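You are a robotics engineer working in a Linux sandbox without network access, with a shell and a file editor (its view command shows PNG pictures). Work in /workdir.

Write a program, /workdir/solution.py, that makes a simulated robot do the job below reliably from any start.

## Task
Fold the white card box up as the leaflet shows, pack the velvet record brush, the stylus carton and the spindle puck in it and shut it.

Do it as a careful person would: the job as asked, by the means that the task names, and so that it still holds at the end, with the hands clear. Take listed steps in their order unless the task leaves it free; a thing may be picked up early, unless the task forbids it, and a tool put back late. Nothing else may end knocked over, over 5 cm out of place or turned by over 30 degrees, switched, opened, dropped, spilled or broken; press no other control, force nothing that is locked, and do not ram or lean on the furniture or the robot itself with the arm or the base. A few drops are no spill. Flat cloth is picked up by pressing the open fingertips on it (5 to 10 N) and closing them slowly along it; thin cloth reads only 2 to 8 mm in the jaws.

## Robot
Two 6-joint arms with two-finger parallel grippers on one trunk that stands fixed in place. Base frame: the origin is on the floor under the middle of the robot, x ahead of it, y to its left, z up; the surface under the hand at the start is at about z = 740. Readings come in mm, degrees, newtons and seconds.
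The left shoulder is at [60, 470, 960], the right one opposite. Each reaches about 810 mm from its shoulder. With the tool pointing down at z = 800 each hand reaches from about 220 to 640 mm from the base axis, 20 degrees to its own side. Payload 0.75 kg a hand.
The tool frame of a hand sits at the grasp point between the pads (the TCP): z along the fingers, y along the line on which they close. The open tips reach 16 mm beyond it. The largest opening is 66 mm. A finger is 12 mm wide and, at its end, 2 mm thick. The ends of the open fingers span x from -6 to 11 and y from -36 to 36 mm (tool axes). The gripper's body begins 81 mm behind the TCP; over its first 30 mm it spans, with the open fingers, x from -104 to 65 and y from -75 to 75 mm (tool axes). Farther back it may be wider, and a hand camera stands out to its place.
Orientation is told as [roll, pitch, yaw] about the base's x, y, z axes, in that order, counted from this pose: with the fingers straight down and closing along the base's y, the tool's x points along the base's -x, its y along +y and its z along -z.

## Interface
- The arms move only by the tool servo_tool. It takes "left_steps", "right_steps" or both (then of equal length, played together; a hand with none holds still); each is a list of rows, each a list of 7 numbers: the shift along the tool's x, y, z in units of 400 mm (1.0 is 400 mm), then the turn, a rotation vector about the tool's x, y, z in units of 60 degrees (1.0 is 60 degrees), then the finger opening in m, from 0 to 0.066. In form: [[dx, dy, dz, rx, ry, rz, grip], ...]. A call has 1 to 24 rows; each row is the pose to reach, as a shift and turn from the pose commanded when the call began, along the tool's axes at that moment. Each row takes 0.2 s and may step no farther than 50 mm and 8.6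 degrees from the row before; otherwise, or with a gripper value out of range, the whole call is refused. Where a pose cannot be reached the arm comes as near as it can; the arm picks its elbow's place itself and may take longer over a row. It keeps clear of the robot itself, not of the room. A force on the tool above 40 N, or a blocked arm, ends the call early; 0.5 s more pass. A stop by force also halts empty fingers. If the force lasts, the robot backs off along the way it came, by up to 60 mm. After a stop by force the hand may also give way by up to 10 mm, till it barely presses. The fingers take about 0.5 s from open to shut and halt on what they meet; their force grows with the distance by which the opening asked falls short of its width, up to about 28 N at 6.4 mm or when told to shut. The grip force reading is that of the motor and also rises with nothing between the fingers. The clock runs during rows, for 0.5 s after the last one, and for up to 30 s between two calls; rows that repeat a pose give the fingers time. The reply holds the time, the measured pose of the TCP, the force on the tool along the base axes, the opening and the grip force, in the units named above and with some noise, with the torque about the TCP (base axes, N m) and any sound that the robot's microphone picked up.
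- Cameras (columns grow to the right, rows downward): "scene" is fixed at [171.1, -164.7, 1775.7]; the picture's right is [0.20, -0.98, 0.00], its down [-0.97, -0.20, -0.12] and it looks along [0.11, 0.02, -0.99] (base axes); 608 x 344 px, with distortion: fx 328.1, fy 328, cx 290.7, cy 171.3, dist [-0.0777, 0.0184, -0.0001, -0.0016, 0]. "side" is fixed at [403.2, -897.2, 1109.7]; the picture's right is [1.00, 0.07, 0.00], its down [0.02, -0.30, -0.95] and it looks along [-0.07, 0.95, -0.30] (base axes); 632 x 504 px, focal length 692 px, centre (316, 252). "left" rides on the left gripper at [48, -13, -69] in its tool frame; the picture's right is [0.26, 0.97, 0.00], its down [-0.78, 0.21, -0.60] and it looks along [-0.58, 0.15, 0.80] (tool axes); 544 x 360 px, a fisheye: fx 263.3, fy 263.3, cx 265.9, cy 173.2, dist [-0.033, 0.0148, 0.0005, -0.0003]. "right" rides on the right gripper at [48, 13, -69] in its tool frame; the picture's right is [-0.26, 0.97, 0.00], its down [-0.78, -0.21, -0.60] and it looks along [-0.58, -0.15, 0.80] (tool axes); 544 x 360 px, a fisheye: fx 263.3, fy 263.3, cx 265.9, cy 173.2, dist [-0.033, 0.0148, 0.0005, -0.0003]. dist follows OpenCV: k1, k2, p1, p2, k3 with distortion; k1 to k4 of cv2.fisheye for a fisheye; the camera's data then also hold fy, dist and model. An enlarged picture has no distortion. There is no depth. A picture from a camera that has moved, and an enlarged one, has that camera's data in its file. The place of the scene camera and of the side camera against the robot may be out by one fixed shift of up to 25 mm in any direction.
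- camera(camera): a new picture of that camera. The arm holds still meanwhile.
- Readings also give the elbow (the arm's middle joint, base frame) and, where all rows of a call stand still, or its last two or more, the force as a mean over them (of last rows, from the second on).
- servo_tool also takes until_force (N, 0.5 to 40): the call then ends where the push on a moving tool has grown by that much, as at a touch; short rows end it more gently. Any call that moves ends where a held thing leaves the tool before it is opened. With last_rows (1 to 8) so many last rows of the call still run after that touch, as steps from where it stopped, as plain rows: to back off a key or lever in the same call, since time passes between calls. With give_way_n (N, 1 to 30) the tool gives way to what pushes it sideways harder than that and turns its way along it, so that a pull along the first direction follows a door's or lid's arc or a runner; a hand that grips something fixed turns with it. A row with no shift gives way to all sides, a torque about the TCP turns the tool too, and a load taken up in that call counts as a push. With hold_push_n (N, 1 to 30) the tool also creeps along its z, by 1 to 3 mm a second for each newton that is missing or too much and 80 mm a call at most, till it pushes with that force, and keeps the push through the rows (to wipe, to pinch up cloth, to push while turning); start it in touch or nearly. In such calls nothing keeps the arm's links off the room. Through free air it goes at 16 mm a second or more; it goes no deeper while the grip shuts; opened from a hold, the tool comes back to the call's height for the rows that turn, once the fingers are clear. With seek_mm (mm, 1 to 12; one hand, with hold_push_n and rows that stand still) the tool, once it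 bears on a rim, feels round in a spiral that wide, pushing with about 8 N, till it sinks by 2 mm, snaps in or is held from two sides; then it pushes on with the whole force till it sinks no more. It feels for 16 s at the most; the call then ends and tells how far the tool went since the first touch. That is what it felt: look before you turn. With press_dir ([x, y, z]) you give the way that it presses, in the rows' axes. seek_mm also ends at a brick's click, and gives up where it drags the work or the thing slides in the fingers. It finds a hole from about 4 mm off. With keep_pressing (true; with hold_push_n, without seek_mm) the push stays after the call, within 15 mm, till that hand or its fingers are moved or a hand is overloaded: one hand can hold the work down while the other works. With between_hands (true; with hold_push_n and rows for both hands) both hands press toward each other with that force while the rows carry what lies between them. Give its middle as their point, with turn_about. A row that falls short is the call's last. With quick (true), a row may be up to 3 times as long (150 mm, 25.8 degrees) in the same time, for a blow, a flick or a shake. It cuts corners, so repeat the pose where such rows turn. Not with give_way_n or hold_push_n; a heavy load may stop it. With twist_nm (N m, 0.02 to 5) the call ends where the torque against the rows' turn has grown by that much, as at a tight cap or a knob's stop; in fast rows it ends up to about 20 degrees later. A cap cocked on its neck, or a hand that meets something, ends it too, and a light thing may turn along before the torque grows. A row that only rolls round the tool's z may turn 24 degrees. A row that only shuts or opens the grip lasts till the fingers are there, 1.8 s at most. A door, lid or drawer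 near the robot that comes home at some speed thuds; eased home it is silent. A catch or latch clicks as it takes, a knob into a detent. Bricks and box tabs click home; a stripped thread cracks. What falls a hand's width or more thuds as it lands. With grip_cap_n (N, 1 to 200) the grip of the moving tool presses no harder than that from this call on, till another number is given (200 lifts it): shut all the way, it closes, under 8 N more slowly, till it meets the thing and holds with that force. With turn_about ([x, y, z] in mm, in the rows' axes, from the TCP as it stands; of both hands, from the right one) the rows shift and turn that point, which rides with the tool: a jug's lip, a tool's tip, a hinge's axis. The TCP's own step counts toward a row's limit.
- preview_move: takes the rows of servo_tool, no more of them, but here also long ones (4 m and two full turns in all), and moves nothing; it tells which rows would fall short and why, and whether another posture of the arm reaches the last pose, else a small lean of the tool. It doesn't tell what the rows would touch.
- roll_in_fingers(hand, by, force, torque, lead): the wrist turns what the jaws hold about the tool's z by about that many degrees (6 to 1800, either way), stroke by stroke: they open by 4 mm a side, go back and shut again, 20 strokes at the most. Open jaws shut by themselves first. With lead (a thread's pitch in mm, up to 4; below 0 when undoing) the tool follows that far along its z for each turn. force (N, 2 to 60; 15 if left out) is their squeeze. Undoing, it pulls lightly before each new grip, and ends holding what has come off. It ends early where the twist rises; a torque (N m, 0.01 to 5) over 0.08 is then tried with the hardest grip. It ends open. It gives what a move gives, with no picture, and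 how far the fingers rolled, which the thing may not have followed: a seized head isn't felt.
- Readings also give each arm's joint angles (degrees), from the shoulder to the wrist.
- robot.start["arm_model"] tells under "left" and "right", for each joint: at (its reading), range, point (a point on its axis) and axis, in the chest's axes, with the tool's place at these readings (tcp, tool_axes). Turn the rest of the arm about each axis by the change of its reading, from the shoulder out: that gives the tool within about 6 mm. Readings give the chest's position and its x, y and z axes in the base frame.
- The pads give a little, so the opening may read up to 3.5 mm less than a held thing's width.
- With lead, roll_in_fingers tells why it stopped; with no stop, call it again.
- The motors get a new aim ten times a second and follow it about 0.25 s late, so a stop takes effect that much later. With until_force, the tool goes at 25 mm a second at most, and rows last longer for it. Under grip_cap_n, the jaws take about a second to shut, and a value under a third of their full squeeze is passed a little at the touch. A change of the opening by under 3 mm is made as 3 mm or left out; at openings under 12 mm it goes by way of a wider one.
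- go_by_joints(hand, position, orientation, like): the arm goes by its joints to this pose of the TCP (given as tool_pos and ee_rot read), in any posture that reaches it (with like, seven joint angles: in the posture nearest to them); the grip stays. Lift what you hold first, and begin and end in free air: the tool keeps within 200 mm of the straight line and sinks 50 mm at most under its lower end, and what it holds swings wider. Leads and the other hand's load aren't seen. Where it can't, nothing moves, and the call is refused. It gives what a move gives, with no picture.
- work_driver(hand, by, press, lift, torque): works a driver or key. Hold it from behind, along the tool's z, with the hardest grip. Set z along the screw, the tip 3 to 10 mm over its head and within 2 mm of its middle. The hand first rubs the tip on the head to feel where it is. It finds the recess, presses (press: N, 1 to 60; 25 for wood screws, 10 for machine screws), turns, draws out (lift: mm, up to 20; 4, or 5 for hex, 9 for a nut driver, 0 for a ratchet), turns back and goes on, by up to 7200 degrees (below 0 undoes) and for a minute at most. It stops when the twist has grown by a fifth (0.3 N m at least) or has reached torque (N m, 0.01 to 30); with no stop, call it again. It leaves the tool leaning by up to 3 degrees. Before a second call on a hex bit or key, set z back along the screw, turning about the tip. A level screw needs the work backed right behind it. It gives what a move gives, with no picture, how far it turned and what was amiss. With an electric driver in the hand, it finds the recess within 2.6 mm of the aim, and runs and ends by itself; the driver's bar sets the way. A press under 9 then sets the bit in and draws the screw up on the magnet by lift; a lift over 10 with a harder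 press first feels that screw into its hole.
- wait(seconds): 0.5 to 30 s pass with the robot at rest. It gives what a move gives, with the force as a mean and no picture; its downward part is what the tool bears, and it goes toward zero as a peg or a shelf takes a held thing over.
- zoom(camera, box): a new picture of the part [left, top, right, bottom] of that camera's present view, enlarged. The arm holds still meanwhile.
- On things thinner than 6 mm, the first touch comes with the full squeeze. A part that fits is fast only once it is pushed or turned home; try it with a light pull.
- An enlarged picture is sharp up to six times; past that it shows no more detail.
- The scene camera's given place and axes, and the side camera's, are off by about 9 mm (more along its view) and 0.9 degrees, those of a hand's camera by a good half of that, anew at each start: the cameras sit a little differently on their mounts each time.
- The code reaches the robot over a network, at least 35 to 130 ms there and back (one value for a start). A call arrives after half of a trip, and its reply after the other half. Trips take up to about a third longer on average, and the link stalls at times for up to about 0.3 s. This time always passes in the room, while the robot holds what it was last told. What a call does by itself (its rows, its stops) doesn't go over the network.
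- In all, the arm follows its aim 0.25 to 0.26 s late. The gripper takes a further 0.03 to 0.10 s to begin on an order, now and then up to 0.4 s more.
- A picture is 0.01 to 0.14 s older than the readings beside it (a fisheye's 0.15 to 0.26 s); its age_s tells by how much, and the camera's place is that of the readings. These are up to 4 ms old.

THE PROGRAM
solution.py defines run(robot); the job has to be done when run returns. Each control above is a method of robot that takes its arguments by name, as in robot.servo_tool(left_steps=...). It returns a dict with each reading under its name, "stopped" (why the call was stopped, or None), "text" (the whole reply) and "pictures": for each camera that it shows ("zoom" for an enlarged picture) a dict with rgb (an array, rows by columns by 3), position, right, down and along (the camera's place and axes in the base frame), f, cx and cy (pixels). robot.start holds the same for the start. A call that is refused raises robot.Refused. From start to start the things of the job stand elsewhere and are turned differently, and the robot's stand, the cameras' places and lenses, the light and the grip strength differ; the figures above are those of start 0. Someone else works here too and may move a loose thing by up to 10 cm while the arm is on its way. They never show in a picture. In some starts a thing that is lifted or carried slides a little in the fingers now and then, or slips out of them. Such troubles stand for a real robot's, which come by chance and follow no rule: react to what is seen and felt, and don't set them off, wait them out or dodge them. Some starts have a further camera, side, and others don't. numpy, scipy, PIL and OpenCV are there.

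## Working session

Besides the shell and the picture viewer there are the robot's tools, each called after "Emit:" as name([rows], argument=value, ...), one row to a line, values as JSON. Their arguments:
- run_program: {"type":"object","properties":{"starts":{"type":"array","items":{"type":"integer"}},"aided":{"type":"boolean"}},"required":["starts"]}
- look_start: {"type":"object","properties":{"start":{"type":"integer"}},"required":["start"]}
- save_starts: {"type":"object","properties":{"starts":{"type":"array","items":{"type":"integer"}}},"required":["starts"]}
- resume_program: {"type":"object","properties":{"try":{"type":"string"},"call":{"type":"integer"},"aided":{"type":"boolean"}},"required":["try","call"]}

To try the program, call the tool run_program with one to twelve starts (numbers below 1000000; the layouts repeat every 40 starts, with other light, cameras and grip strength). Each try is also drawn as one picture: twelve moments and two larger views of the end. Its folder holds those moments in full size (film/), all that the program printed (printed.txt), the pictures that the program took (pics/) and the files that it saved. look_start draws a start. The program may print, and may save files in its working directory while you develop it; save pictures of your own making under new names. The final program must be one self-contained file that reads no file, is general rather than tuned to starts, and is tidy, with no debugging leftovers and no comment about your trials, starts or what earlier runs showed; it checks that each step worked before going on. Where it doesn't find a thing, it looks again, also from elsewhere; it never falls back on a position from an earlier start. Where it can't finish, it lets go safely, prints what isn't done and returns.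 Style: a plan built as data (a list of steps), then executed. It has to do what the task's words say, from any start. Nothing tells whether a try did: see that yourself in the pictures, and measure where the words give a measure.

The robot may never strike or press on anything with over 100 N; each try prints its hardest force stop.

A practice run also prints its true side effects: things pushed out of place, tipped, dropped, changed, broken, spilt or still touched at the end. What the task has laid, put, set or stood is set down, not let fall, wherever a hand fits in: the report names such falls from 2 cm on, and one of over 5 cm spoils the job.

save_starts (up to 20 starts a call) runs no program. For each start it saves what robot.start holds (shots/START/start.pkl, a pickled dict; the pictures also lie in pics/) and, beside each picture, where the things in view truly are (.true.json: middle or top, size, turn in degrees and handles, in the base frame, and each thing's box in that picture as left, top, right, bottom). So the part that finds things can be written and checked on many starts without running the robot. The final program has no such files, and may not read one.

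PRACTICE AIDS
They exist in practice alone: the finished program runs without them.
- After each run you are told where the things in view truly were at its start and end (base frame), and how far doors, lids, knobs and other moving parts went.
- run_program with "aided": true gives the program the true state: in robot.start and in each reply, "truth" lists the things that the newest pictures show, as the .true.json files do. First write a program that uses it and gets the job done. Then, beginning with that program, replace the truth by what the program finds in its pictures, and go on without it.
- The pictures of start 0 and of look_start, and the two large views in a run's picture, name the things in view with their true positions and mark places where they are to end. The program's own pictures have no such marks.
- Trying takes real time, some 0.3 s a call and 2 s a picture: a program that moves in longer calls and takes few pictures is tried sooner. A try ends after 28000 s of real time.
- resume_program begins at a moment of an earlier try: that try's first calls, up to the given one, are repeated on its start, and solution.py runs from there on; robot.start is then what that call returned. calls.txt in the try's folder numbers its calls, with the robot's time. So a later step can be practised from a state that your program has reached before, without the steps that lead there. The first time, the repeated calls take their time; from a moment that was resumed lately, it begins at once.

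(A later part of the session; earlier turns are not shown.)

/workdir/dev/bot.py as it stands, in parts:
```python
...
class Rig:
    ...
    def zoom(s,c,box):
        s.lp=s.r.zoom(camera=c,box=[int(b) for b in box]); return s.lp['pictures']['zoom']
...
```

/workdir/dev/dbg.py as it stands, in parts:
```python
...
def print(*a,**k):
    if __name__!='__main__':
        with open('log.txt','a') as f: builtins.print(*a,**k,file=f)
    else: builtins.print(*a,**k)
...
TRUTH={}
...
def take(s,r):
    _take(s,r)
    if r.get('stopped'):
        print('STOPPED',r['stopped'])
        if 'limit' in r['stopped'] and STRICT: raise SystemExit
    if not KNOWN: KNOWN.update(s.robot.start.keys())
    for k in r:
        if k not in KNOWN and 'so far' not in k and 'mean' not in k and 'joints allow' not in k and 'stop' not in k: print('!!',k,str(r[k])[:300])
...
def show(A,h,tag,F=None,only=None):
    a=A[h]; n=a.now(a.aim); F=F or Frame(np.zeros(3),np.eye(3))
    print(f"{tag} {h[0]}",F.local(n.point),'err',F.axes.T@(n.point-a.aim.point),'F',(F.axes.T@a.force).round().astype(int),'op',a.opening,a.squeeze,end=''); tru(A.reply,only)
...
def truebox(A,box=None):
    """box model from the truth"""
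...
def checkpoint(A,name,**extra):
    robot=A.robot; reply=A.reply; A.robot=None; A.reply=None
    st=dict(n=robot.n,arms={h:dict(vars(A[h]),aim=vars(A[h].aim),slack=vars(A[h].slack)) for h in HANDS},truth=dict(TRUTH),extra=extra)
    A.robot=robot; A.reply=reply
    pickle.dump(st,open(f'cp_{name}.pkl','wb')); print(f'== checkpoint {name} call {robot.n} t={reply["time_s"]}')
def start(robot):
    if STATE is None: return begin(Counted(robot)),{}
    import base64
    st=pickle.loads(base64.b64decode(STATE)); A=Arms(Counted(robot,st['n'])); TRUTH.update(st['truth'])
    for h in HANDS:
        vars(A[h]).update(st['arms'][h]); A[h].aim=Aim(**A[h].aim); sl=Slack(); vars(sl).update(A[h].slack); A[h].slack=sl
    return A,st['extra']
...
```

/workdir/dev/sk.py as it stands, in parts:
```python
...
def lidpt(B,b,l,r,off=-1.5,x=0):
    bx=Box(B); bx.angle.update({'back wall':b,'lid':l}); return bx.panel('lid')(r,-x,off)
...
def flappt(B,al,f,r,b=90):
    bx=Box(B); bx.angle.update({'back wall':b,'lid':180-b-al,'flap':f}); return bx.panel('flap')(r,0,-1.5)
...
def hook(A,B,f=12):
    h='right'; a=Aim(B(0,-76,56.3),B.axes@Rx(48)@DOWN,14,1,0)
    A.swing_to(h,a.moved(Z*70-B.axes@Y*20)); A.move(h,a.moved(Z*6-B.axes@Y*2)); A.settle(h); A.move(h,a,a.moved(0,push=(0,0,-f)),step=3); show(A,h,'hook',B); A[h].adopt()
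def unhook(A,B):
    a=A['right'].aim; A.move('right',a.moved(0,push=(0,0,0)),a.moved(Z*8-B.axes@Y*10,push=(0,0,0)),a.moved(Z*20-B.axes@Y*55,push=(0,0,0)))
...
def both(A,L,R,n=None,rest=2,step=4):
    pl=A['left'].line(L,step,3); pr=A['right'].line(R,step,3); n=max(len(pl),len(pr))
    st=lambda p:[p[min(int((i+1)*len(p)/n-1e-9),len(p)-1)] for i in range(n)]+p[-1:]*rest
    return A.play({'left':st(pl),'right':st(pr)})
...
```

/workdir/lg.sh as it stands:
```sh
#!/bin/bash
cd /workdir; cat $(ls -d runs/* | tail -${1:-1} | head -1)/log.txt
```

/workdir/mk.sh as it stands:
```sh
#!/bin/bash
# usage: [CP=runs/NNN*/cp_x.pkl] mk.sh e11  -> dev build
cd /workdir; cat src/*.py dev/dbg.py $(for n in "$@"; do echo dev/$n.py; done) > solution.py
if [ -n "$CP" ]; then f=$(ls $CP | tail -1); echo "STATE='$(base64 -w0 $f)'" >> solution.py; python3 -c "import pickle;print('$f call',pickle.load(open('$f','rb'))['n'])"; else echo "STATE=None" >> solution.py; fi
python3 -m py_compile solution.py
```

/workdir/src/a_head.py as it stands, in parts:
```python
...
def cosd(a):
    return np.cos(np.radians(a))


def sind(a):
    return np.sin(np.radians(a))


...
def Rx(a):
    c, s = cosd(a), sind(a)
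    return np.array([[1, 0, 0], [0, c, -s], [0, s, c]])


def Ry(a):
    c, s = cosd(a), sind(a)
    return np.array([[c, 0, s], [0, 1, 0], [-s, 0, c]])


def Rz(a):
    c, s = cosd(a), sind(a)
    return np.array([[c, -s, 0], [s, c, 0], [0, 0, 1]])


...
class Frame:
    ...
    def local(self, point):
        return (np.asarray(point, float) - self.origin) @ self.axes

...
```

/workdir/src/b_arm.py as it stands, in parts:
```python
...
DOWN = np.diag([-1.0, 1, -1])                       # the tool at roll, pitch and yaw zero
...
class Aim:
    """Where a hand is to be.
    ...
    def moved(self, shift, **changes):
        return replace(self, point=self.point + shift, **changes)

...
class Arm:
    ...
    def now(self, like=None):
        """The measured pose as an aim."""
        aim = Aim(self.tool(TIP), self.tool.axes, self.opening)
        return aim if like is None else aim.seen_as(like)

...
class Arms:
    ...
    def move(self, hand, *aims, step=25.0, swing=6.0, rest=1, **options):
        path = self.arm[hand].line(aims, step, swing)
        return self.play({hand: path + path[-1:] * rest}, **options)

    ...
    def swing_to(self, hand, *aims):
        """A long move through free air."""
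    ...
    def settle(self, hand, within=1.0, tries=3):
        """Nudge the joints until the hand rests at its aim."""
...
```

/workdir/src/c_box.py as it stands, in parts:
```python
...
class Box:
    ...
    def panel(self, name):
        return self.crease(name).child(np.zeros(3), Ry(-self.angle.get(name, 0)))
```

```bash
cd /workdir; cat >> dev/sk.py <<'EOF'
def lower_lid(A,box,lean=42,r=48):
    h='left'; B=box.frame; N=['BW','LID']; R=B.axes@Rx(-lean)@DOWN
    P=lambda b,l,r=r,span=60: Aim(lidpt(B,b,l,r)+B.axes@Y*1.2,R,span,-1,0)
    hook(A,B)
    b0,l0=TRUTH['BW'],TRUTH['LID']; a=P(b0,l0)
    A.swing_to(h,a.moved(B.axes@Y*50+Z*10)); A.move(h,a,step=10); show(A,h,'touch',B,N)
    A.move(h,P(60,28),P(75,32),P(89,40),P(90,48),P(90,55),step=6); show(A,h,f'55',B,N)
    unhook(A,B); show(A,h,f'unhooked',B,N)
    A.move(h,P(90,63),step=4); show(A,h,f'63',B,N)
def tuck(A,box,zb=42,rf=30):
    h='right'; B=box.frame; N=['BW','LID','FL']; R=B.axes@Rx(35)@DOWN
    F=lambda al,f,p=0: Aim(flappt(B,al,f,rf)-B.axes@Y*1.2,R,0,1,0,push=B.axes@np.array([0,sind(f-al),-cosd(f-al)])*p)
    tip=A['left'].now(A['left'].aim).point; r=box.panel('lid').local(tip)[0]+1; x=B.local(tip)[0]; print('r',r)
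    y,z=B.local(lidpt(B,90,69,r))[1:]; span=np.hypot(83.3-y-1.2,z-zb)
    def P(al,py=0,pz=2,gap=0):
        p=lidpt(B,90,90-al,r,x=x)+B.axes@Y*1.2; lean=np.degrees(np.arccos((83.3+gap-B.local(p)[1])/span))
        return Aim(p,B.axes@Rx(-lean)@DOWN,span,-1,0,push=B.axes@[0,-py,-pz])
    A.move('left',P(21),step=3,swing=2); show(A,'left','21',B,N)
    truebox(A,box); B=box.frame; al=180-TRUTH['BW']-TRUTH['LID']
    a=F(al,55); A.move(h,a.moved(-B.axes@Y*25+Z*5)); A.settle(h); A.move(h,a,step=5); show(A,h,'touch',B,N)
    for al,f,p in ((22,70,2),(22,85,3),(22,100,3.5),(21,112,4),(17,110,4),(13.5,106,4)):
        both(A,[P(al,p,2+p*.6)],[F(al,f,p)]); show(A,h,f'{al:.0f},{f}',B,N); show(A,'left','   ',B)
    checkpoint(A,'in')
    both(A,[P(12,1,5)],[F(13.5,106,0).moved(-B.axes@Y*14+Z*2)]); show(A,h,'off',B,N)
    A.move(h,A[h].aim.moved(-B.axes@Y*30+Z*30))
    for al,f in ((8,6),(4,8),(0,10),(-3,12)):
        A.move('left',P(al,1,f,1.5),step=4,swing=2); show(A,'left',f'{al}',B,N)
    A.move('left',A['left'].aim.moved(Z*6+B.axes@Y*2,push=(0,0,0)),step=2); show(A,'left','eased',B,N)
    A.move('left',A['left'].aim.moved(Z*60+B.axes@Y*30),step=5); show(A,'left','free',B,N)
    A.take(A.robot.wait(seconds=10)); show(A,'left','later',B,N)
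EOF
cat > dev/e14.py <<'EOF'
def run(robot):
    A,_=start(robot); box=truebox(A); h='left'
    lower_lid(A,box); truebox(A,box); checkpoint(A,'low')
    tuck(A,box); truebox(A,box)
EOF
CP='runs/050*/cp_lidup.pkl' ./mk.sh sk e14
```

```text
runs/050_start8/cp_lidup.pkl call 386
```

Emit:
resume_program(try="050_start8", call=386, aided=true)

```text
start 8: the program ran to its end; ended at 925 s after 34 calls; force stops 0; side effects: none; picture: runs/053_start8/film.png
truly, at the start (base frame, mm): white card box middle [343.0, 69.0, 741.0], turned 3.0 degrees; velvet record brush middle [423.0, -366.0, 750.0], turned -64.0 degrees; white card box inside top [342.0, 71.0, 743.0], turned 3.0 degrees; stylus carton middle [437.0, -241.0, 749.0], turned 93.0 degrees; spindle puck middle [465.0, -150.0, 748.0], turned 19.0 degrees; white card box back wall middle [336.0, 177.0, 741.0], turned to -0.0 degrees (shut 90.0, open 0.0); white card box left side middle [230.0, 62.0, 741.0], turned to -0.0 degrees (shut 90.0, open 0.0); white card box right side middle [456.0, 76.0, 741.0], turned to -0.0 degrees (shut 90.0, open 0.0); white card box front wall middle [349.0, -39.0, 741.0], turned to -0.0 degrees (shut 90.0, open 0.0); white card box left back ear middle [223.0, 170.0, 741.0], turned to 0.0 degrees (shut 90.0, open 0.0); white card box right back ear middle [449.0, 183.0, 741.0], turned to 0.0 degrees (shut 90.0, open 0.0); white card box wall top middle [351.0, -69.0, 741.0], turned to -0.0 degrees (shut 90.0, open 0.0); white card box left front ear middle [236.0, -45.0, 741.0], turned to -0.0 degrees (shut 90.0, open 0.0); white card box right front ear middle [462.0, -32.0, 741.0], turned to -0.0 degrees (shut 90.0, open 0.0); white card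 box inner wall middle [352.0, -98.0, 741.0], turned to -0.0 degrees (shut 90.0, open 0.0); white card box lid middle [330.0, 280.0, 741.0], turned to 0.0 degrees (shut 90.0, open 0.0)
truly, at the end (base frame, mm): white card box middle [396.0, -4.0, 742.0], turned 3.0 degrees; velvet record brush middle [423.0, -366.0, 750.0], turned -64.0 degrees; white card box inside top [396.0, -3.0, 743.0], turned 3.0 degrees; stylus carton middle [437.0, -241.0, 749.0], turned 93.0 degrees; spindle puck middle [330.0, -302.0, 748.0], turned 15.0 degrees; white card box wall top middle [400.0, -83.0, 795.0], turned to 83.5 degrees (shut 90.0, open 0.0); white card box front wall middle [401.0, -86.0, 768.0], turned to 89.5 degrees (shut 90.0, open 0.0); white card box inner wall middle [400.0, -79.0, 769.0], turned to 95.7 degrees (shut 90.0, open 0.0); white card box back wall middle [392.0, 78.0, 768.0], turned to 87.8 degrees (shut 90.0, open 0.0); white card box lid flap middle [400.0, -74.0, 766.0], turned to 85.1 degrees (shut 90.0, open 0.0); white card box left front ear middle [343.0, -86.0, 768.0], turned to 89.6 degrees (shut 90.0, open 0.0); white card box right back ear middle [449.0, 77.0, 768.0], turned to 90.0 degrees (shut 90.0, open 0.0); white card box left back ear middle [335.0, 71.0, 768.0], turned to 89.6 degrees (shut 90.0, open 0.0); white card box lid middle [396.0, 3.0, 791.0], turned to 94.7 degrees (shut 90.0, open 0.0); white card box right lid wing middle [477.0, 5.0, 771.0], turned to 91.5 degrees (shut 90.0, open 0.0); white card box left lid wing middle [313.0, -4.0, 771.0], turned to 88.1 degrees (shut 90.0, open 0.0)
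truly, parts that move: white card box back wall turns from 90 (shut) to 0 (open) degrees: -0 at the start, -0 to 90.7 on the way, 87.8 at the end; white card box left side turns from 90 (shut) to 0 (open) degrees: -0 at the start, -0 to 89.7 on the way, 89.7 at the end; white card box right side turns from 90 (shut) to 0 (open) degrees: -0 at the start, -0 to 90 on the way, 90 at the end; white card box front wall turns from 90 (shut) to 0 (open) degrees: -0 at the start, -0 to 90.5 on the way, 89.5 at the end; white card box left back ear turns from 90 (shut) to 0 (open) degrees: 0 at the start, 0 to 96.5 on the way, 89.6 at the end; white card box right back ear turns from 90 (shut) to 0 (open) degrees: 0 at the start, 0 to 96.7 on the way, 90 at the end; white card box wall top turns from 90 (shut) to 0 (open) degrees: -0 at the start, -0 to 83.5 on the way, 83.5 at the end; white card box left front ear turns from 90 (shut) to 0 (open) degrees: -0 at the start, -0 to 90 on the way, 89.6 at the end
```

```bash
cd /workdir; ./lg.sh
```

```text
hook r [  0.2 -76.7  55.5] err [ 0.2 -0.7 -0.8] F [ 4  2 10] op 15.8 4.5 | box=(397, 3, 742, 4, 0)
touch l [  1.9 144.7  81.7] err [ 1.9 -0.8  3.1] F [-7  8  7] op 59.7 0.0 | box=(397, 3, 741, 4, 0) LID=38.4 BW=33.9
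55 l [ 0.9 45.4 84.7] err [0.9 1.1 1.4] F [-6  9  5] op 59.7 0.1 | box=(397, 3, 742, 4, 0) BW=90.7 LID=50.8
unhooked l [ 0.6 43.3 85.5] err [ 0.6 -1.   2.3] F [-5  8  5] op 60.1 0.4 | box=(397, 0, 741, 4, 0) BW=90.7 LID=48.9
63 l [ 1.  39.6 82.2] err [ 1.  -1.1  4.6] F [-5  8  7] op 60.1 0.8 | box=(398, -1, 741, 3, 0) BW=90.7 LID=54.2
== checkpoint low call 397 t=884.5
r 47.1480722393479
21 l [ 1.6 39.  74.6] err [ 0.7 -0.3  1.8] F [-5  5  6] op 52.5 0.1 | box=(398, -4, 741, 3, 0) BW=90.7 LID=64.2 FL=55.1
touch r [  0.7 -85.8 105.7] err [ 0.7  0.2 -0.6] F [-9 -5  2] op 0.0 19.7 | FL=55.1 BW=90.7 LID=64.6
22,70 r [  0.4 -83.   89.9] err [ 0.4  0.8 -1. ] F [ 2 -1  4] op 0.0 19.2 | box=(397, -4, 741, 3, 0) FL=62.8 BW=90.6 LID=69.1
    l [-1.1 38.9 72.3] err [-2.  -0.7 -1.3] F [-5  6  4] op 52.5 0.5 | 
22,85 r [  0.5 -76.5  85.9] err [ 0.5  1.  -0.3] F [-8 -7  3] op 0.0 19.1 | box=(397, -5, 741, 3, 0) FL=81.6 BW=90.1 LID=69.2
    l [-1.1 38.6 72.1] err [-2.  -1.  -1.5] F [-4  7  4] op 52.8 0.7 | 
22,100 r [  1.7 -69.3  84.4] err [1.7 1.  1.1] F [-7 -9  3] op 0.0 19.5 | FL=98.2 BW=90.1 LID=69.3
    l [-1.1 38.5 72.1] err [-2.  -1.1 -1.5] F [-1  4  5] op 52.8 0.7 | 
21,112 r [  1.6 -64.7  80.3] err [ 1.6 -0.2  0.6] F [ -8 -10   2] op 0.0 19.7 | FL=108.1 BW=88.8 LID=71.9
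    l [-1.1 39.4 70.9] err [-2.   0.1 -1.8] F [-7 12  5] op 52.5 0.1 | 
17,110 r [  0.2 -66.6  69.2] err [ 0.2  0.4 -0.3] F [ 2 -3  4] op 0.0 19.2 | box=(396, -5, 741, 3, 0) FL=108.2 BW=88.8 LID=76.2
    l [-1.8 38.2 67.9] err [-2.7  0.1 -1.9] F [-5  9  5] op 52.5 0.2 | 
14,106 r [ -0.2 -69.3  60.3] err [-0.2  0.5 -0.2] F [ 3 -2  4] op 0.0 19.4 | FL=104.9 BW=89.5 LID=78.8
    l [-1.7 36.7 65.4] err [-2.6 -0.6 -1.5] F [-7 10  5] op 52.8 0.6 | 
== checkpoint in call 410 t=901.9
off r [  0.4 -84.4  62. ] err [ 0.4 -0.7 -0.4] F [ 9  6 -5] op 0.0 19.6 | box=(397, -5, 741, 3, 0) FL=94.8 BW=88.6 LID=81.2
8 l [-1.3 37.4 60.8] err [-2.2  1.1 -1.8] F [-7  8  4] op 52.8 0.1 | BW=87.7 LID=86.6 RBE=94.0 LBE=93.7 FL=91.7
4 l [-2.2 37.5 54.5] err [-3.1  1.7 -4.8] F [-6  6  4] op 52.8 0.6 | box=(396, -4, 741, 3, 0) BW=87.7 LID=94.3 RBE=89.5 LBE=89.5 FL=85.5
0 l [-2.2 37.  53.8] err [-3.1  1.3 -2.2] F [-7  9  8] op 52.8 0.9 | BW=88.5 LID=94.0 LBE=89.9 FL=85.9 RW=91.5
-3 l [-2.2 34.9 53.9] err [-3.1 -0.7  0.4] F [-4  5 13] op 53.1 1.3 | BW=90.3 LID=92.2 FL=88.0
eased l [ 1.9 38.  60.7] err [1.1 0.3 1.2] F [ 1 -1 -6] op 52.5 0.1 | box=(396, -4, 742, 3, 0) BW=87.8 LID=94.7 RBE=90.0 FL=85.1
free l [  0.5  67.5 120.2] err [-0.4 -0.1  0.7] F [ 7 -9 -4] op 52.5 0.0 | BW=87.8 FL=85.1 LID=94.7
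later l [  0.4  68.9 121.2] err [-0.5  1.3  1.7] F [ 4 -5 -4] op 52.5 0.0 | BW=87.8 FL=85.1 LID=94.7
```

```bash
cd /workdir
cat dev/lay.py dev/rect.py; python3 dev/lay.py | head -24; python3 dev/rect.py; ls pics
```

```text
import json,glob,numpy as np
def layout(s):
    T={}
    for f in glob.glob(f'shots/{s}/pics/*.true.json'):
        for t in json.load(open(f))['things']: T[t['name']]=t
    return T
if __name__=='__main__':
  for s in range(20):
    T=layout(s); b=T['white card box']; l=T.get('box leaflet')
    o=f"{s:2d} box {b['centre'][:2]} {b['yaw']:4.0f} "
    if l:
        a=np.radians(l['yaw']); u=np.array([np.cos(a),np.sin(a)]); v=np.array([-u[1],u[0]]); v*=np.sign(v[0]); c=np.array(l['centre'][:2])
        o+=f"leaf foot {(c-v*l['size'][1]/2+u*210).round()} {(c-v*l['size'][1]/2-u*210).round()} "
    o+=' '.join(str([int(x) for x in T[n]['centre'][:2]]) for n in('velvet record brush','stylus carton','spindle puck') if n in T)
    print(o,[n for n in T if 'white' not in n and n not in('velvet record brush','stylus carton','spindle puck','box leaflet')])
import pickle,numpy as np,cv2,sys
sys.path.insert(0,'dev')
def distort(pic,P):
    x=P[:,0]/P[:,2]; y=P[:,1]/P[:,2]
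    k1,k2,p1,p2,k3=pic['dist']; r2=x*x+y*y; f=1+k1*r2+k2*r2**2+k3*r2**3
    x,y=x*f+2*p1*x*y+p2*(r2+2*x*x),y*f+p1*(r2+2*y*y)+2*p2*x*y
    return np.c_[pic['f']*x+pic['cx'],pic.get('fy',pic['f'])*y+pic['cy']]
I=[]
for s in range(20):
    pic=pickle.load(open(f'shots/{s}/start.pkl','rb'))['pictures']['scene']
    xs=np.arange(900,50,-3.4); ys=np.arange(700,-600,-3.4); Yg,Xg=np.meshgrid(ys,xs)
    P=np.c_[Xg.ravel(),Yg.ravel(),np.full(Xg.size,740.)]; R=np.array([pic['right'],pic['down'],pic['along']]).T
    uv=distort(pic,(P-pic['position'])@R).reshape(*Xg.shape,2).astype(np.float32)
    im=cv2.remap(pic['rgb'][:,:,::-1],uv[...,0],uv[...,1],cv2.INTER_LINEAR); im=(255*(im/255.)**.7).astype(np.uint8)
    f=lambda x,y:(int((700-y)/3.4),int((900-x)/3.4))
    cx,cy=400,50
    cv2.rectangle(im,f(cx-140,cy-196),f(cx+140,cy+333),(0,255,255),1); cv2.putText(im,str(s),(4,18),0,.6,(0,0,255),2); I.append(im)
cv2.imwrite('pics/a.png',np.vstack([np.hstack(I[k:k+5]) for k in range(0,20,5)]))
 0 box [299.0, -28.0]    4 [555, -328] [414, -326] [236, -306] []
 1 box [450.0, 249.0]   34 [427, -64] [568, -51] [405, -223] []
 2 box [474.0, 157.0]   -9 [285, -23] [426, -140] [349, -321] []
 3 box [373.0, 128.0]   -5 [611, -111] [514, -223] [343, -191] []
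 4 box [373.0, 34.0]  -31 [300, -325] [567, -198] [348, -243] []
 5 box [405.0, 69.0]  -21 [603, -36] [493, -256] [437, -193] []
 6 box [373.0, 138.0]   21 leaf foot [613.  30.] [519. 439.] [451, -194] [275, -112] [217, 30] []
 7 box [316.0, 110.0]   12 [561, -133] [337, -185] [408, -345] []
 8 box [343.0, 69.0]    3 [423, -366] [437, -241] [465, -150] []
 9 box [270.0, 11.0]   -1 [241, -269] [418, -183] [356, -360] []
10 box [359.0, -11.0]   42 [295, -237] [544, -277] [389, -318] []
11 box [419.0, 193.0]   18 [451, -108] [443, -251] [327, -74] []
12 box [309.0, 153.0]  -18 [485, 9] [310, -146] [459, -60] []
13 box [264.0, 130.0]  -29 [351, -274] [291, -150] [468, -55] []
14 box [478.0, 121.0]  -16 [591, -186] [346, -117] [391, -295] []
15 box [410.0, 167.0]  -19 [597, -169] [402, -95] [516, -56] []
16 box [343.0, 198.0]   35 [474, -53] [531, -200] [236, -46] []
17 box [339.0, 106.0]   -7 [490, -305] [272, -148] [228, -286] []
18 box [325.0, 135.0]   30 leaf foot [554. -30.] [554. 390.] [458, -178] [475, -79] [260, -153] []
19 box [303.0, 38.0]   -5 [336, -278] [619, -214] [436, -215] []
a.png
grip.png
leaf.png
m0.png
m1.png
rect.png
t.png
```

View /workdir/pics/a.png

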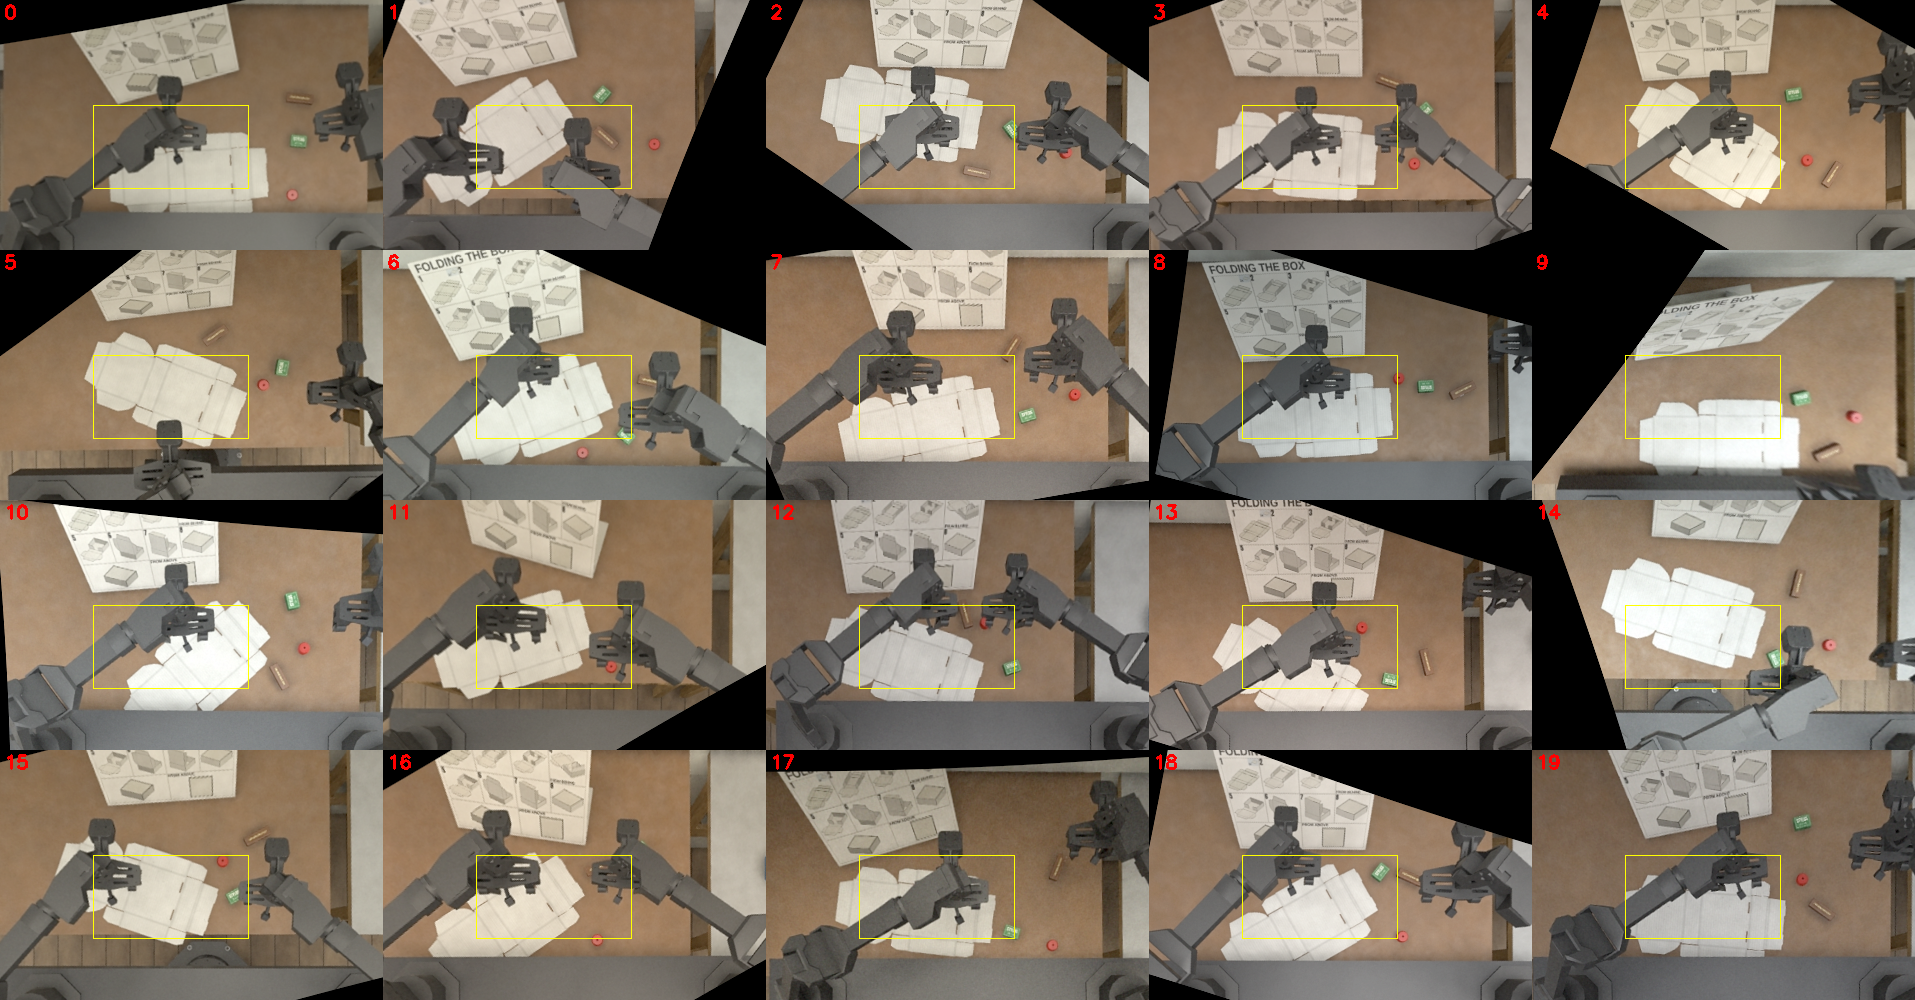

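```bash
cd /workdir
cat > dev/e14.py <<'EOF'
def run(robot):
    A,_=start(robot); box=truebox(A); B=box.frame
    A.swing_to('left',Aim(B(0,330,230),Rz(-90)@DOWN,66))
    A.swing_to('right',Aim(B(0,-150,170),Rz(90)@DOWN,66)); robot.camera(camera='right'); robot.zoom(camera='right',box=[170,30,370,230])
    A.swing_to('right',Aim(B(-90,-130,190),Rz(50)@DOWN,66)); robot.camera(camera='right')
    A.swing_to('right',Aim(B(-50,-230,260),Ry(20)@DOWN,66)); robot.camera(camera='right')
    robot.camera(camera='left')
EOF
CP='runs/050*/cp_lidup.pkl' ./mk.sh sk e14; python3 - <<'EOF'
import pickle,json,glob
for s in range(20):
    st=pickle.load(open(f'/workdir/shots/{s}/start.pkl','rb'))
    T={}
    for f in glob.glob(f'/workdir/shots/{s}/pics/*.true.json'):
        for t in json.load(open(f))['things']: T[t['name']]=t
    p=st['pictures']['left']
    print(s,T['white card box']['centre'][2],T['white card box']['size'],[T[n]['size'] for n in('velvet record brush','stylus carton','spindle puck') if n in T],st['chest position'],st['left_tool_pos'],st['left_ee_rot'],st['right_tool_pos'],p['rgb'].shape,p['f'],p.get('model'))
EOF
```

```text
runs/050_start8/cp_lidup.pkl call 386
0 741.0 [173.0, 163.0, 3.0] [[90.0, 30.0, 20.0], [52.0, 38.0, 18.0], [38.0, 38.0, 17.0]] [-0.0, -0.2, 959.9] [353.9, 15.1, 1012.6] [0.6, 0.5, -0.2] [370.3, -381.0, 1024.2] (360, 544, 3) 263.3 fisheye
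1 741.0 [173.0, 163.0, 3.0] [[90.0, 30.0, 20.0], [52.0, 38.0, 18.0], [38.0, 38.0, 17.0]] [0.0, 0.1, 960.0] [316.7, 159.0, 1076.1] [0.5, 0.3, -0.1] [281.5, -70.0, 1058.4] (360, 544, 3) 263.3 fisheye
2 741.0 [173.0, 163.0, 3.0] [[90.0, 30.0, 20.0], [52.0, 38.0, 18.0], [38.0, 38.0, 17.0]] [-0.1, -0.1, 960.2] [316.4, 160.4, 1076.6] [0.5, 0.4, -0.1] [326.7, -136.3, 992.2] (360, 544, 3) 263.3 fisheye
3 741.0 [173.0, 163.0, 3.0] [[90.0, 30.0, 20.0], [52.0, 38.0, 18.0], [38.0, 38.0, 17.0]] [-0.0, -0.1, 960.0] [338.6, 104.9, 1004.7] [0.7, 0.4, -0.1] [331.2, -125.0, 1011.8] (360, 544, 3) 263.3 fisheye
4 741.0 [173.0, 163.0, 3.0] [[90.0, 30.0, 20.0], [52.0, 38.0, 18.0], [38.0, 38.0, 17.0]] [-0.1, -0.0, 960.1] [350.8, 46.8, 983.4] [0.7, 0.4, -0.1] [400.3, -302.4, 1042.0] (360, 544, 3) 263.3 fisheye
5 741.0 [173.0, 163.0, 3.0] [[90.0, 30.0, 20.0], [52.0, 38.0, 18.0], [38.0, 38.0, 17.0]] [0.2, 0.2, 960.2] [280.4, 75.3, 1056.3] [0.6, 0.3, -0.1] [434.5, -289.6, 985.8] (360, 544, 3) 263.3 fisheye
6 741.0 [173.0, 163.0, 3.0] [[90.0, 30.0, 20.0], [52.0, 38.0, 18.0], [38.0, 38.0, 17.0]] [-0.1, 0.0, 960.1] [378.2, 178.8, 1009.9] [0.5, 0.6, -0.1] [275.3, -90.3, 1067.0] (360, 544, 3) 263.3 fisheye
7 741.0 [173.0, 163.0, 3.0] [[90.0, 30.0, 20.0], [52.0, 38.0, 18.0], [38.0, 38.0, 17.0]] [0.1, -0.1, 959.9] [335.4, 115.1, 1030.8] [0.6, 0.4, 0.0] [360.5, -212.1, 1026.3] (360, 544, 3) 263.3 fisheye
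8 741.0 [173.0, 163.0, 3.0] [[90.0, 30.0, 20.0], [52.0, 38.0, 18.0], [38.0, 38.0, 17.0]] [-0.2, -0.2, 960.0] [342.4, 89.3, 1000.1] [0.7, 0.5, -0.1] [416.4, -366.3, 1031.5] (360, 544, 3) 263.3 fisheye
9 741.0 [173.0, 163.0, 3.0] [[90.0, 30.0, 20.0], [52.0, 38.0, 18.0], [38.0, 38.0, 17.0]] [0.0, -0.0, 959.9] [289.3, -17.7, 973.6] [0.8, 0.3, -0.1] [385.6, -402.3, 1069.6] (360, 544, 3) 263.3 fisheye
10 741.0 [173.0, 163.0, 3.0] [[90.0, 30.0, 20.0], [52.0, 38.0, 18.0], [38.0, 38.0, 17.0]] [-0.1, -0.1, 959.9] [350.6, 50.0, 999.1] [0.6, 0.5, -0.2] [361.7, -327.4, 1071.0] (360, 544, 3) 263.3 fisheye
11 741.0 [173.0, 163.0, 3.0] [[90.0, 30.0, 20.0], [52.0, 38.0, 18.0], [38.0, 38.0, 17.0]] [-0.0, -0.0, 959.9] [324.6, 141.0, 1030.9] [0.5, 0.5, -0.1] [271.6, -101.3, 1068.4] (360, 544, 3) 263.3 fisheye
12 741.0 [173.0, 163.0, 3.0] [[90.0, 30.0, 20.0], [52.0, 38.0, 18.0], [38.0, 38.0, 17.0]] [0.0, -0.1, 959.8] [315.0, 162.1, 1045.9] [0.4, 0.3, -0.2] [347.6, -65.5, 988.6] (360, 544, 3) 263.3 fisheye
13 741.0 [173.0, 163.0, 3.0] [[90.0, 30.0, 20.0], [52.0, 38.0, 18.0], [38.0, 38.0, 17.0]] [0.2, -0.1, 960.0] [276.6, 88.3, 1075.4] [0.6, 0.3, -0.1] [431.2, -317.6, 1002.8] (360, 544, 3) 263.3 fisheye
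14 741.0 [173.0, 163.0, 3.0] [[90.0, 30.0, 20.0], [52.0, 38.0, 18.0], [38.0, 38.0, 17.0]] [0.1, 0.1, 960.0] [285.8, 51.1, 1052.9] [0.7, 0.3, -0.2] [344.0, -237.8, 1046.8] (360, 544, 3) 263.3 fisheye
15 741.0 [173.0, 163.0, 3.0] [[90.0, 30.0, 20.0], [52.0, 38.0, 18.0], [38.0, 38.0, 17.0]] [0.0, -0.0, 960.0] [406.8, 215.4, 987.7] [0.4, 0.6, -0.1] [383.4, -166.0, 971.1] (360, 544, 3) 263.3 fisheye
16 741.0 [173.0, 163.0, 3.0] [[90.0, 30.0, 20.0], [52.0, 38.0, 18.0], [38.0, 38.0, 17.0]] [0.1, 0.1, 960.4] [319.5, 152.9, 1045.4] [0.5, 0.5, -0.1] [339.2, -100.5, 973.5] (360, 544, 3) 263.3 fisheye
17 741.0 [173.0, 163.0, 3.0] [[90.0, 30.0, 20.0], [52.0, 38.0, 18.0], [38.0, 38.0, 17.0]] [0.1, 0.0, 959.9] [288.6, 29.9, 1073.4] [0.7, 0.4, -0.1] [428.9, -314.0, 1001.6] (360, 544, 3) 263.3 fisheye
18 741.0 [173.0, 163.0, 3.0] [[90.0, 30.0, 20.0], [52.0, 38.0, 18.0], [38.0, 38.0, 17.0]] [0.2, -0.2, 960.0] [371.1, 193.2, 1005.2] [0.6, 0.5, -0.1] [318.8, -154.7, 1069.0] (360, 544, 3) 263.3 fisheye
19 741.0 [173.0, 163.0, 3.0] [[90.0, 30.0, 20.0], [52.0, 38.0, 18.0], [38.0, 38.0, 17.0]] [-0.1, 0.0, 960.0] [354.0, 3.3, 973.5] [0.7, 0.4, -0.1] [368.6, -312.8, 1040.3] (360, 544, 3) 263.3 fisheye
```

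Emit:
resume_program(try="050_start8", call=386, aided=true)

```text
start 8: the program ran to its end; ended at 883 s after 10 calls; force stops 0; side effects: none; picture: runs/054_start8/film.png
truly, at the start (base frame, mm): white card box middle [343.0, 69.0, 741.0], turned 3.0 degrees; velvet record brush middle [423.0, -366.0, 750.0], turned -64.0 degrees; white card box inside top [342.0, 71.0, 743.0], turned 3.0 degrees; stylus carton middle [437.0, -241.0, 749.0], turned 93.0 degrees; spindle puck middle [465.0, -150.0, 748.0], turned 19.0 degrees; white card box back wall middle [336.0, 177.0, 741.0], turned to -0.0 degrees (shut 90.0, open 0.0); white card box left side middle [230.0, 62.0, 741.0], turned to -0.0 degrees (shut 90.0, open 0.0); white card box right side middle [456.0, 76.0, 741.0], turned to -0.0 degrees (shut 90.0, open 0.0); white card box front wall middle [349.0, -39.0, 741.0], turned to -0.0 degrees (shut 90.0, open 0.0); white card box left back ear middle [223.0, 170.0, 741.0], turned to 0.0 degrees (shut 90.0, open 0.0); white card box right back ear middle [449.0, 183.0, 741.0], turned to 0.0 degrees (shut 90.0, open 0.0); white card box wall top middle [351.0, -69.0, 741.0], turned to -0.0 degrees (shut 90.0, open 0.0); white card box left front ear middle [236.0, -45.0, 741.0], turned to -0.0 degrees (shut 90.0, open 0.0); white card box right front ear middle [462.0, -32.0, 741.0], turned to -0.0 degrees (shut 90.0, open 0.0); white card box inner wall middle [352.0, -98.0, 741.0], turned to -0.0 degrees (shut 90.0, open 0.0); white card box lid middle [330.0, 280.0, 741.0], turned to 0.0 degrees (shut 90.0, open 0.0)
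truly, at the end (base frame, mm): white card box middle [397.0, 4.0, 741.0], turned 4.0 degrees; velvet record brush middle [423.0, -366.0, 750.0], turned -64.0 degrees; white card box inside top [396.0, 5.0, 743.0], turned 4.0 degrees; stylus carton middle [437.0, -241.0, 749.0], turned 93.0 degrees; spindle puck middle [330.0, -302.0, 748.0], turned 15.0 degrees; white card box lid flap middle [384.0, 179.0, 934.0], turned to 55.1 degrees (shut 90.0, open 0.0); white card box lid middle [385.0, 157.0, 846.0], turned to 22.5 degrees (shut 90.0, open 0.0); white card box right lid wing middle [468.0, 146.0, 858.0], turned to 91.9 degrees (shut 90.0, open 0.0); white card box left lid wing middle [304.0, 134.0, 858.0], turned to 87.5 degrees (shut 90.0, open 0.0); white card box wall top middle [402.0, -75.0, 795.0], turned to 83.5 degrees (shut 90.0, open 0.0); white card box front wall middle [403.0, -78.0, 768.0], turned to 89.5 degrees (shut 90.0, open 0.0); white card box inner wall middle [402.0, -71.0, 769.0], turned to 95.7 degrees (shut 90.0, open 0.0); white card box back wall middle [389.0, 105.0, 759.0], turned to 41.9 degrees (shut 90.0, open 0.0); box leaflet middle [631.0, 179.0, 873.0], turned -87.0 degrees; white card box right back ear middle [448.0, 82.0, 768.0], turned to 96.7 degrees (shut 90.0, open 0.0); white card box left back ear middle [334.0, 74.0, 768.0], turned to 96.4 degrees (shut 90.0, open 0.0)
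truly, parts that move: white card box back wall turns from 90 (shut) to 0 (open) degrees: -0 at the start, -0 to 41.9 on the way, 41.9 at the end; white card box left side turns from 90 (shut) to 0 (open) degrees: -0 at the start, -0 to 89.7 on the way, 89.7 at the end; white card box right side turns from 90 (shut) to 0 (open) degrees: -0 at the start, -0 to 90 on the way, 90 at the end; white card box front wall turns from 90 (shut) to 0 (open) degrees: -0 at the start, -0 to 89.5 on the way, 89.5 at the end; white card box left back ear turns from 90 (shut) to 0 (open) degrees: 0 at the start, 0 to 96.4 on the way, 96.4 at the end; white card box right back ear turns from 90 (shut) to 0 (open) degrees: 0 at the start, 0 to 96.7 on the way, 96.7 at the end; white card box wall top turns from 90 (shut) to 0 (open) degrees: -0 at the start, -0 to 83.5 on the way, 83.5 at the end; white card box left front ear turns from 90 (shut) to 0 (open) degrees: -0 at the start, -0 to -0 on the way, -0 at the end
```

```bash
cd /workdir; ./lg.sh; ls $(ls -d runs/* | tail -1)/pics; python3 dev/mont.py last 'pics/*[tm]' 0:5 3 620
```

```text
457_scene.json
457_scene.png
458_scene.json
458_scene.png
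461_right.json
461_right.png
462_zoom.json
462_zoom.png
464_right.json
464_right.png
466_right.json
466_right.png
467_left.json
467_left.png
runs/054_start8 5cat: runs/054_start8/log.txt: No such file or directory
```

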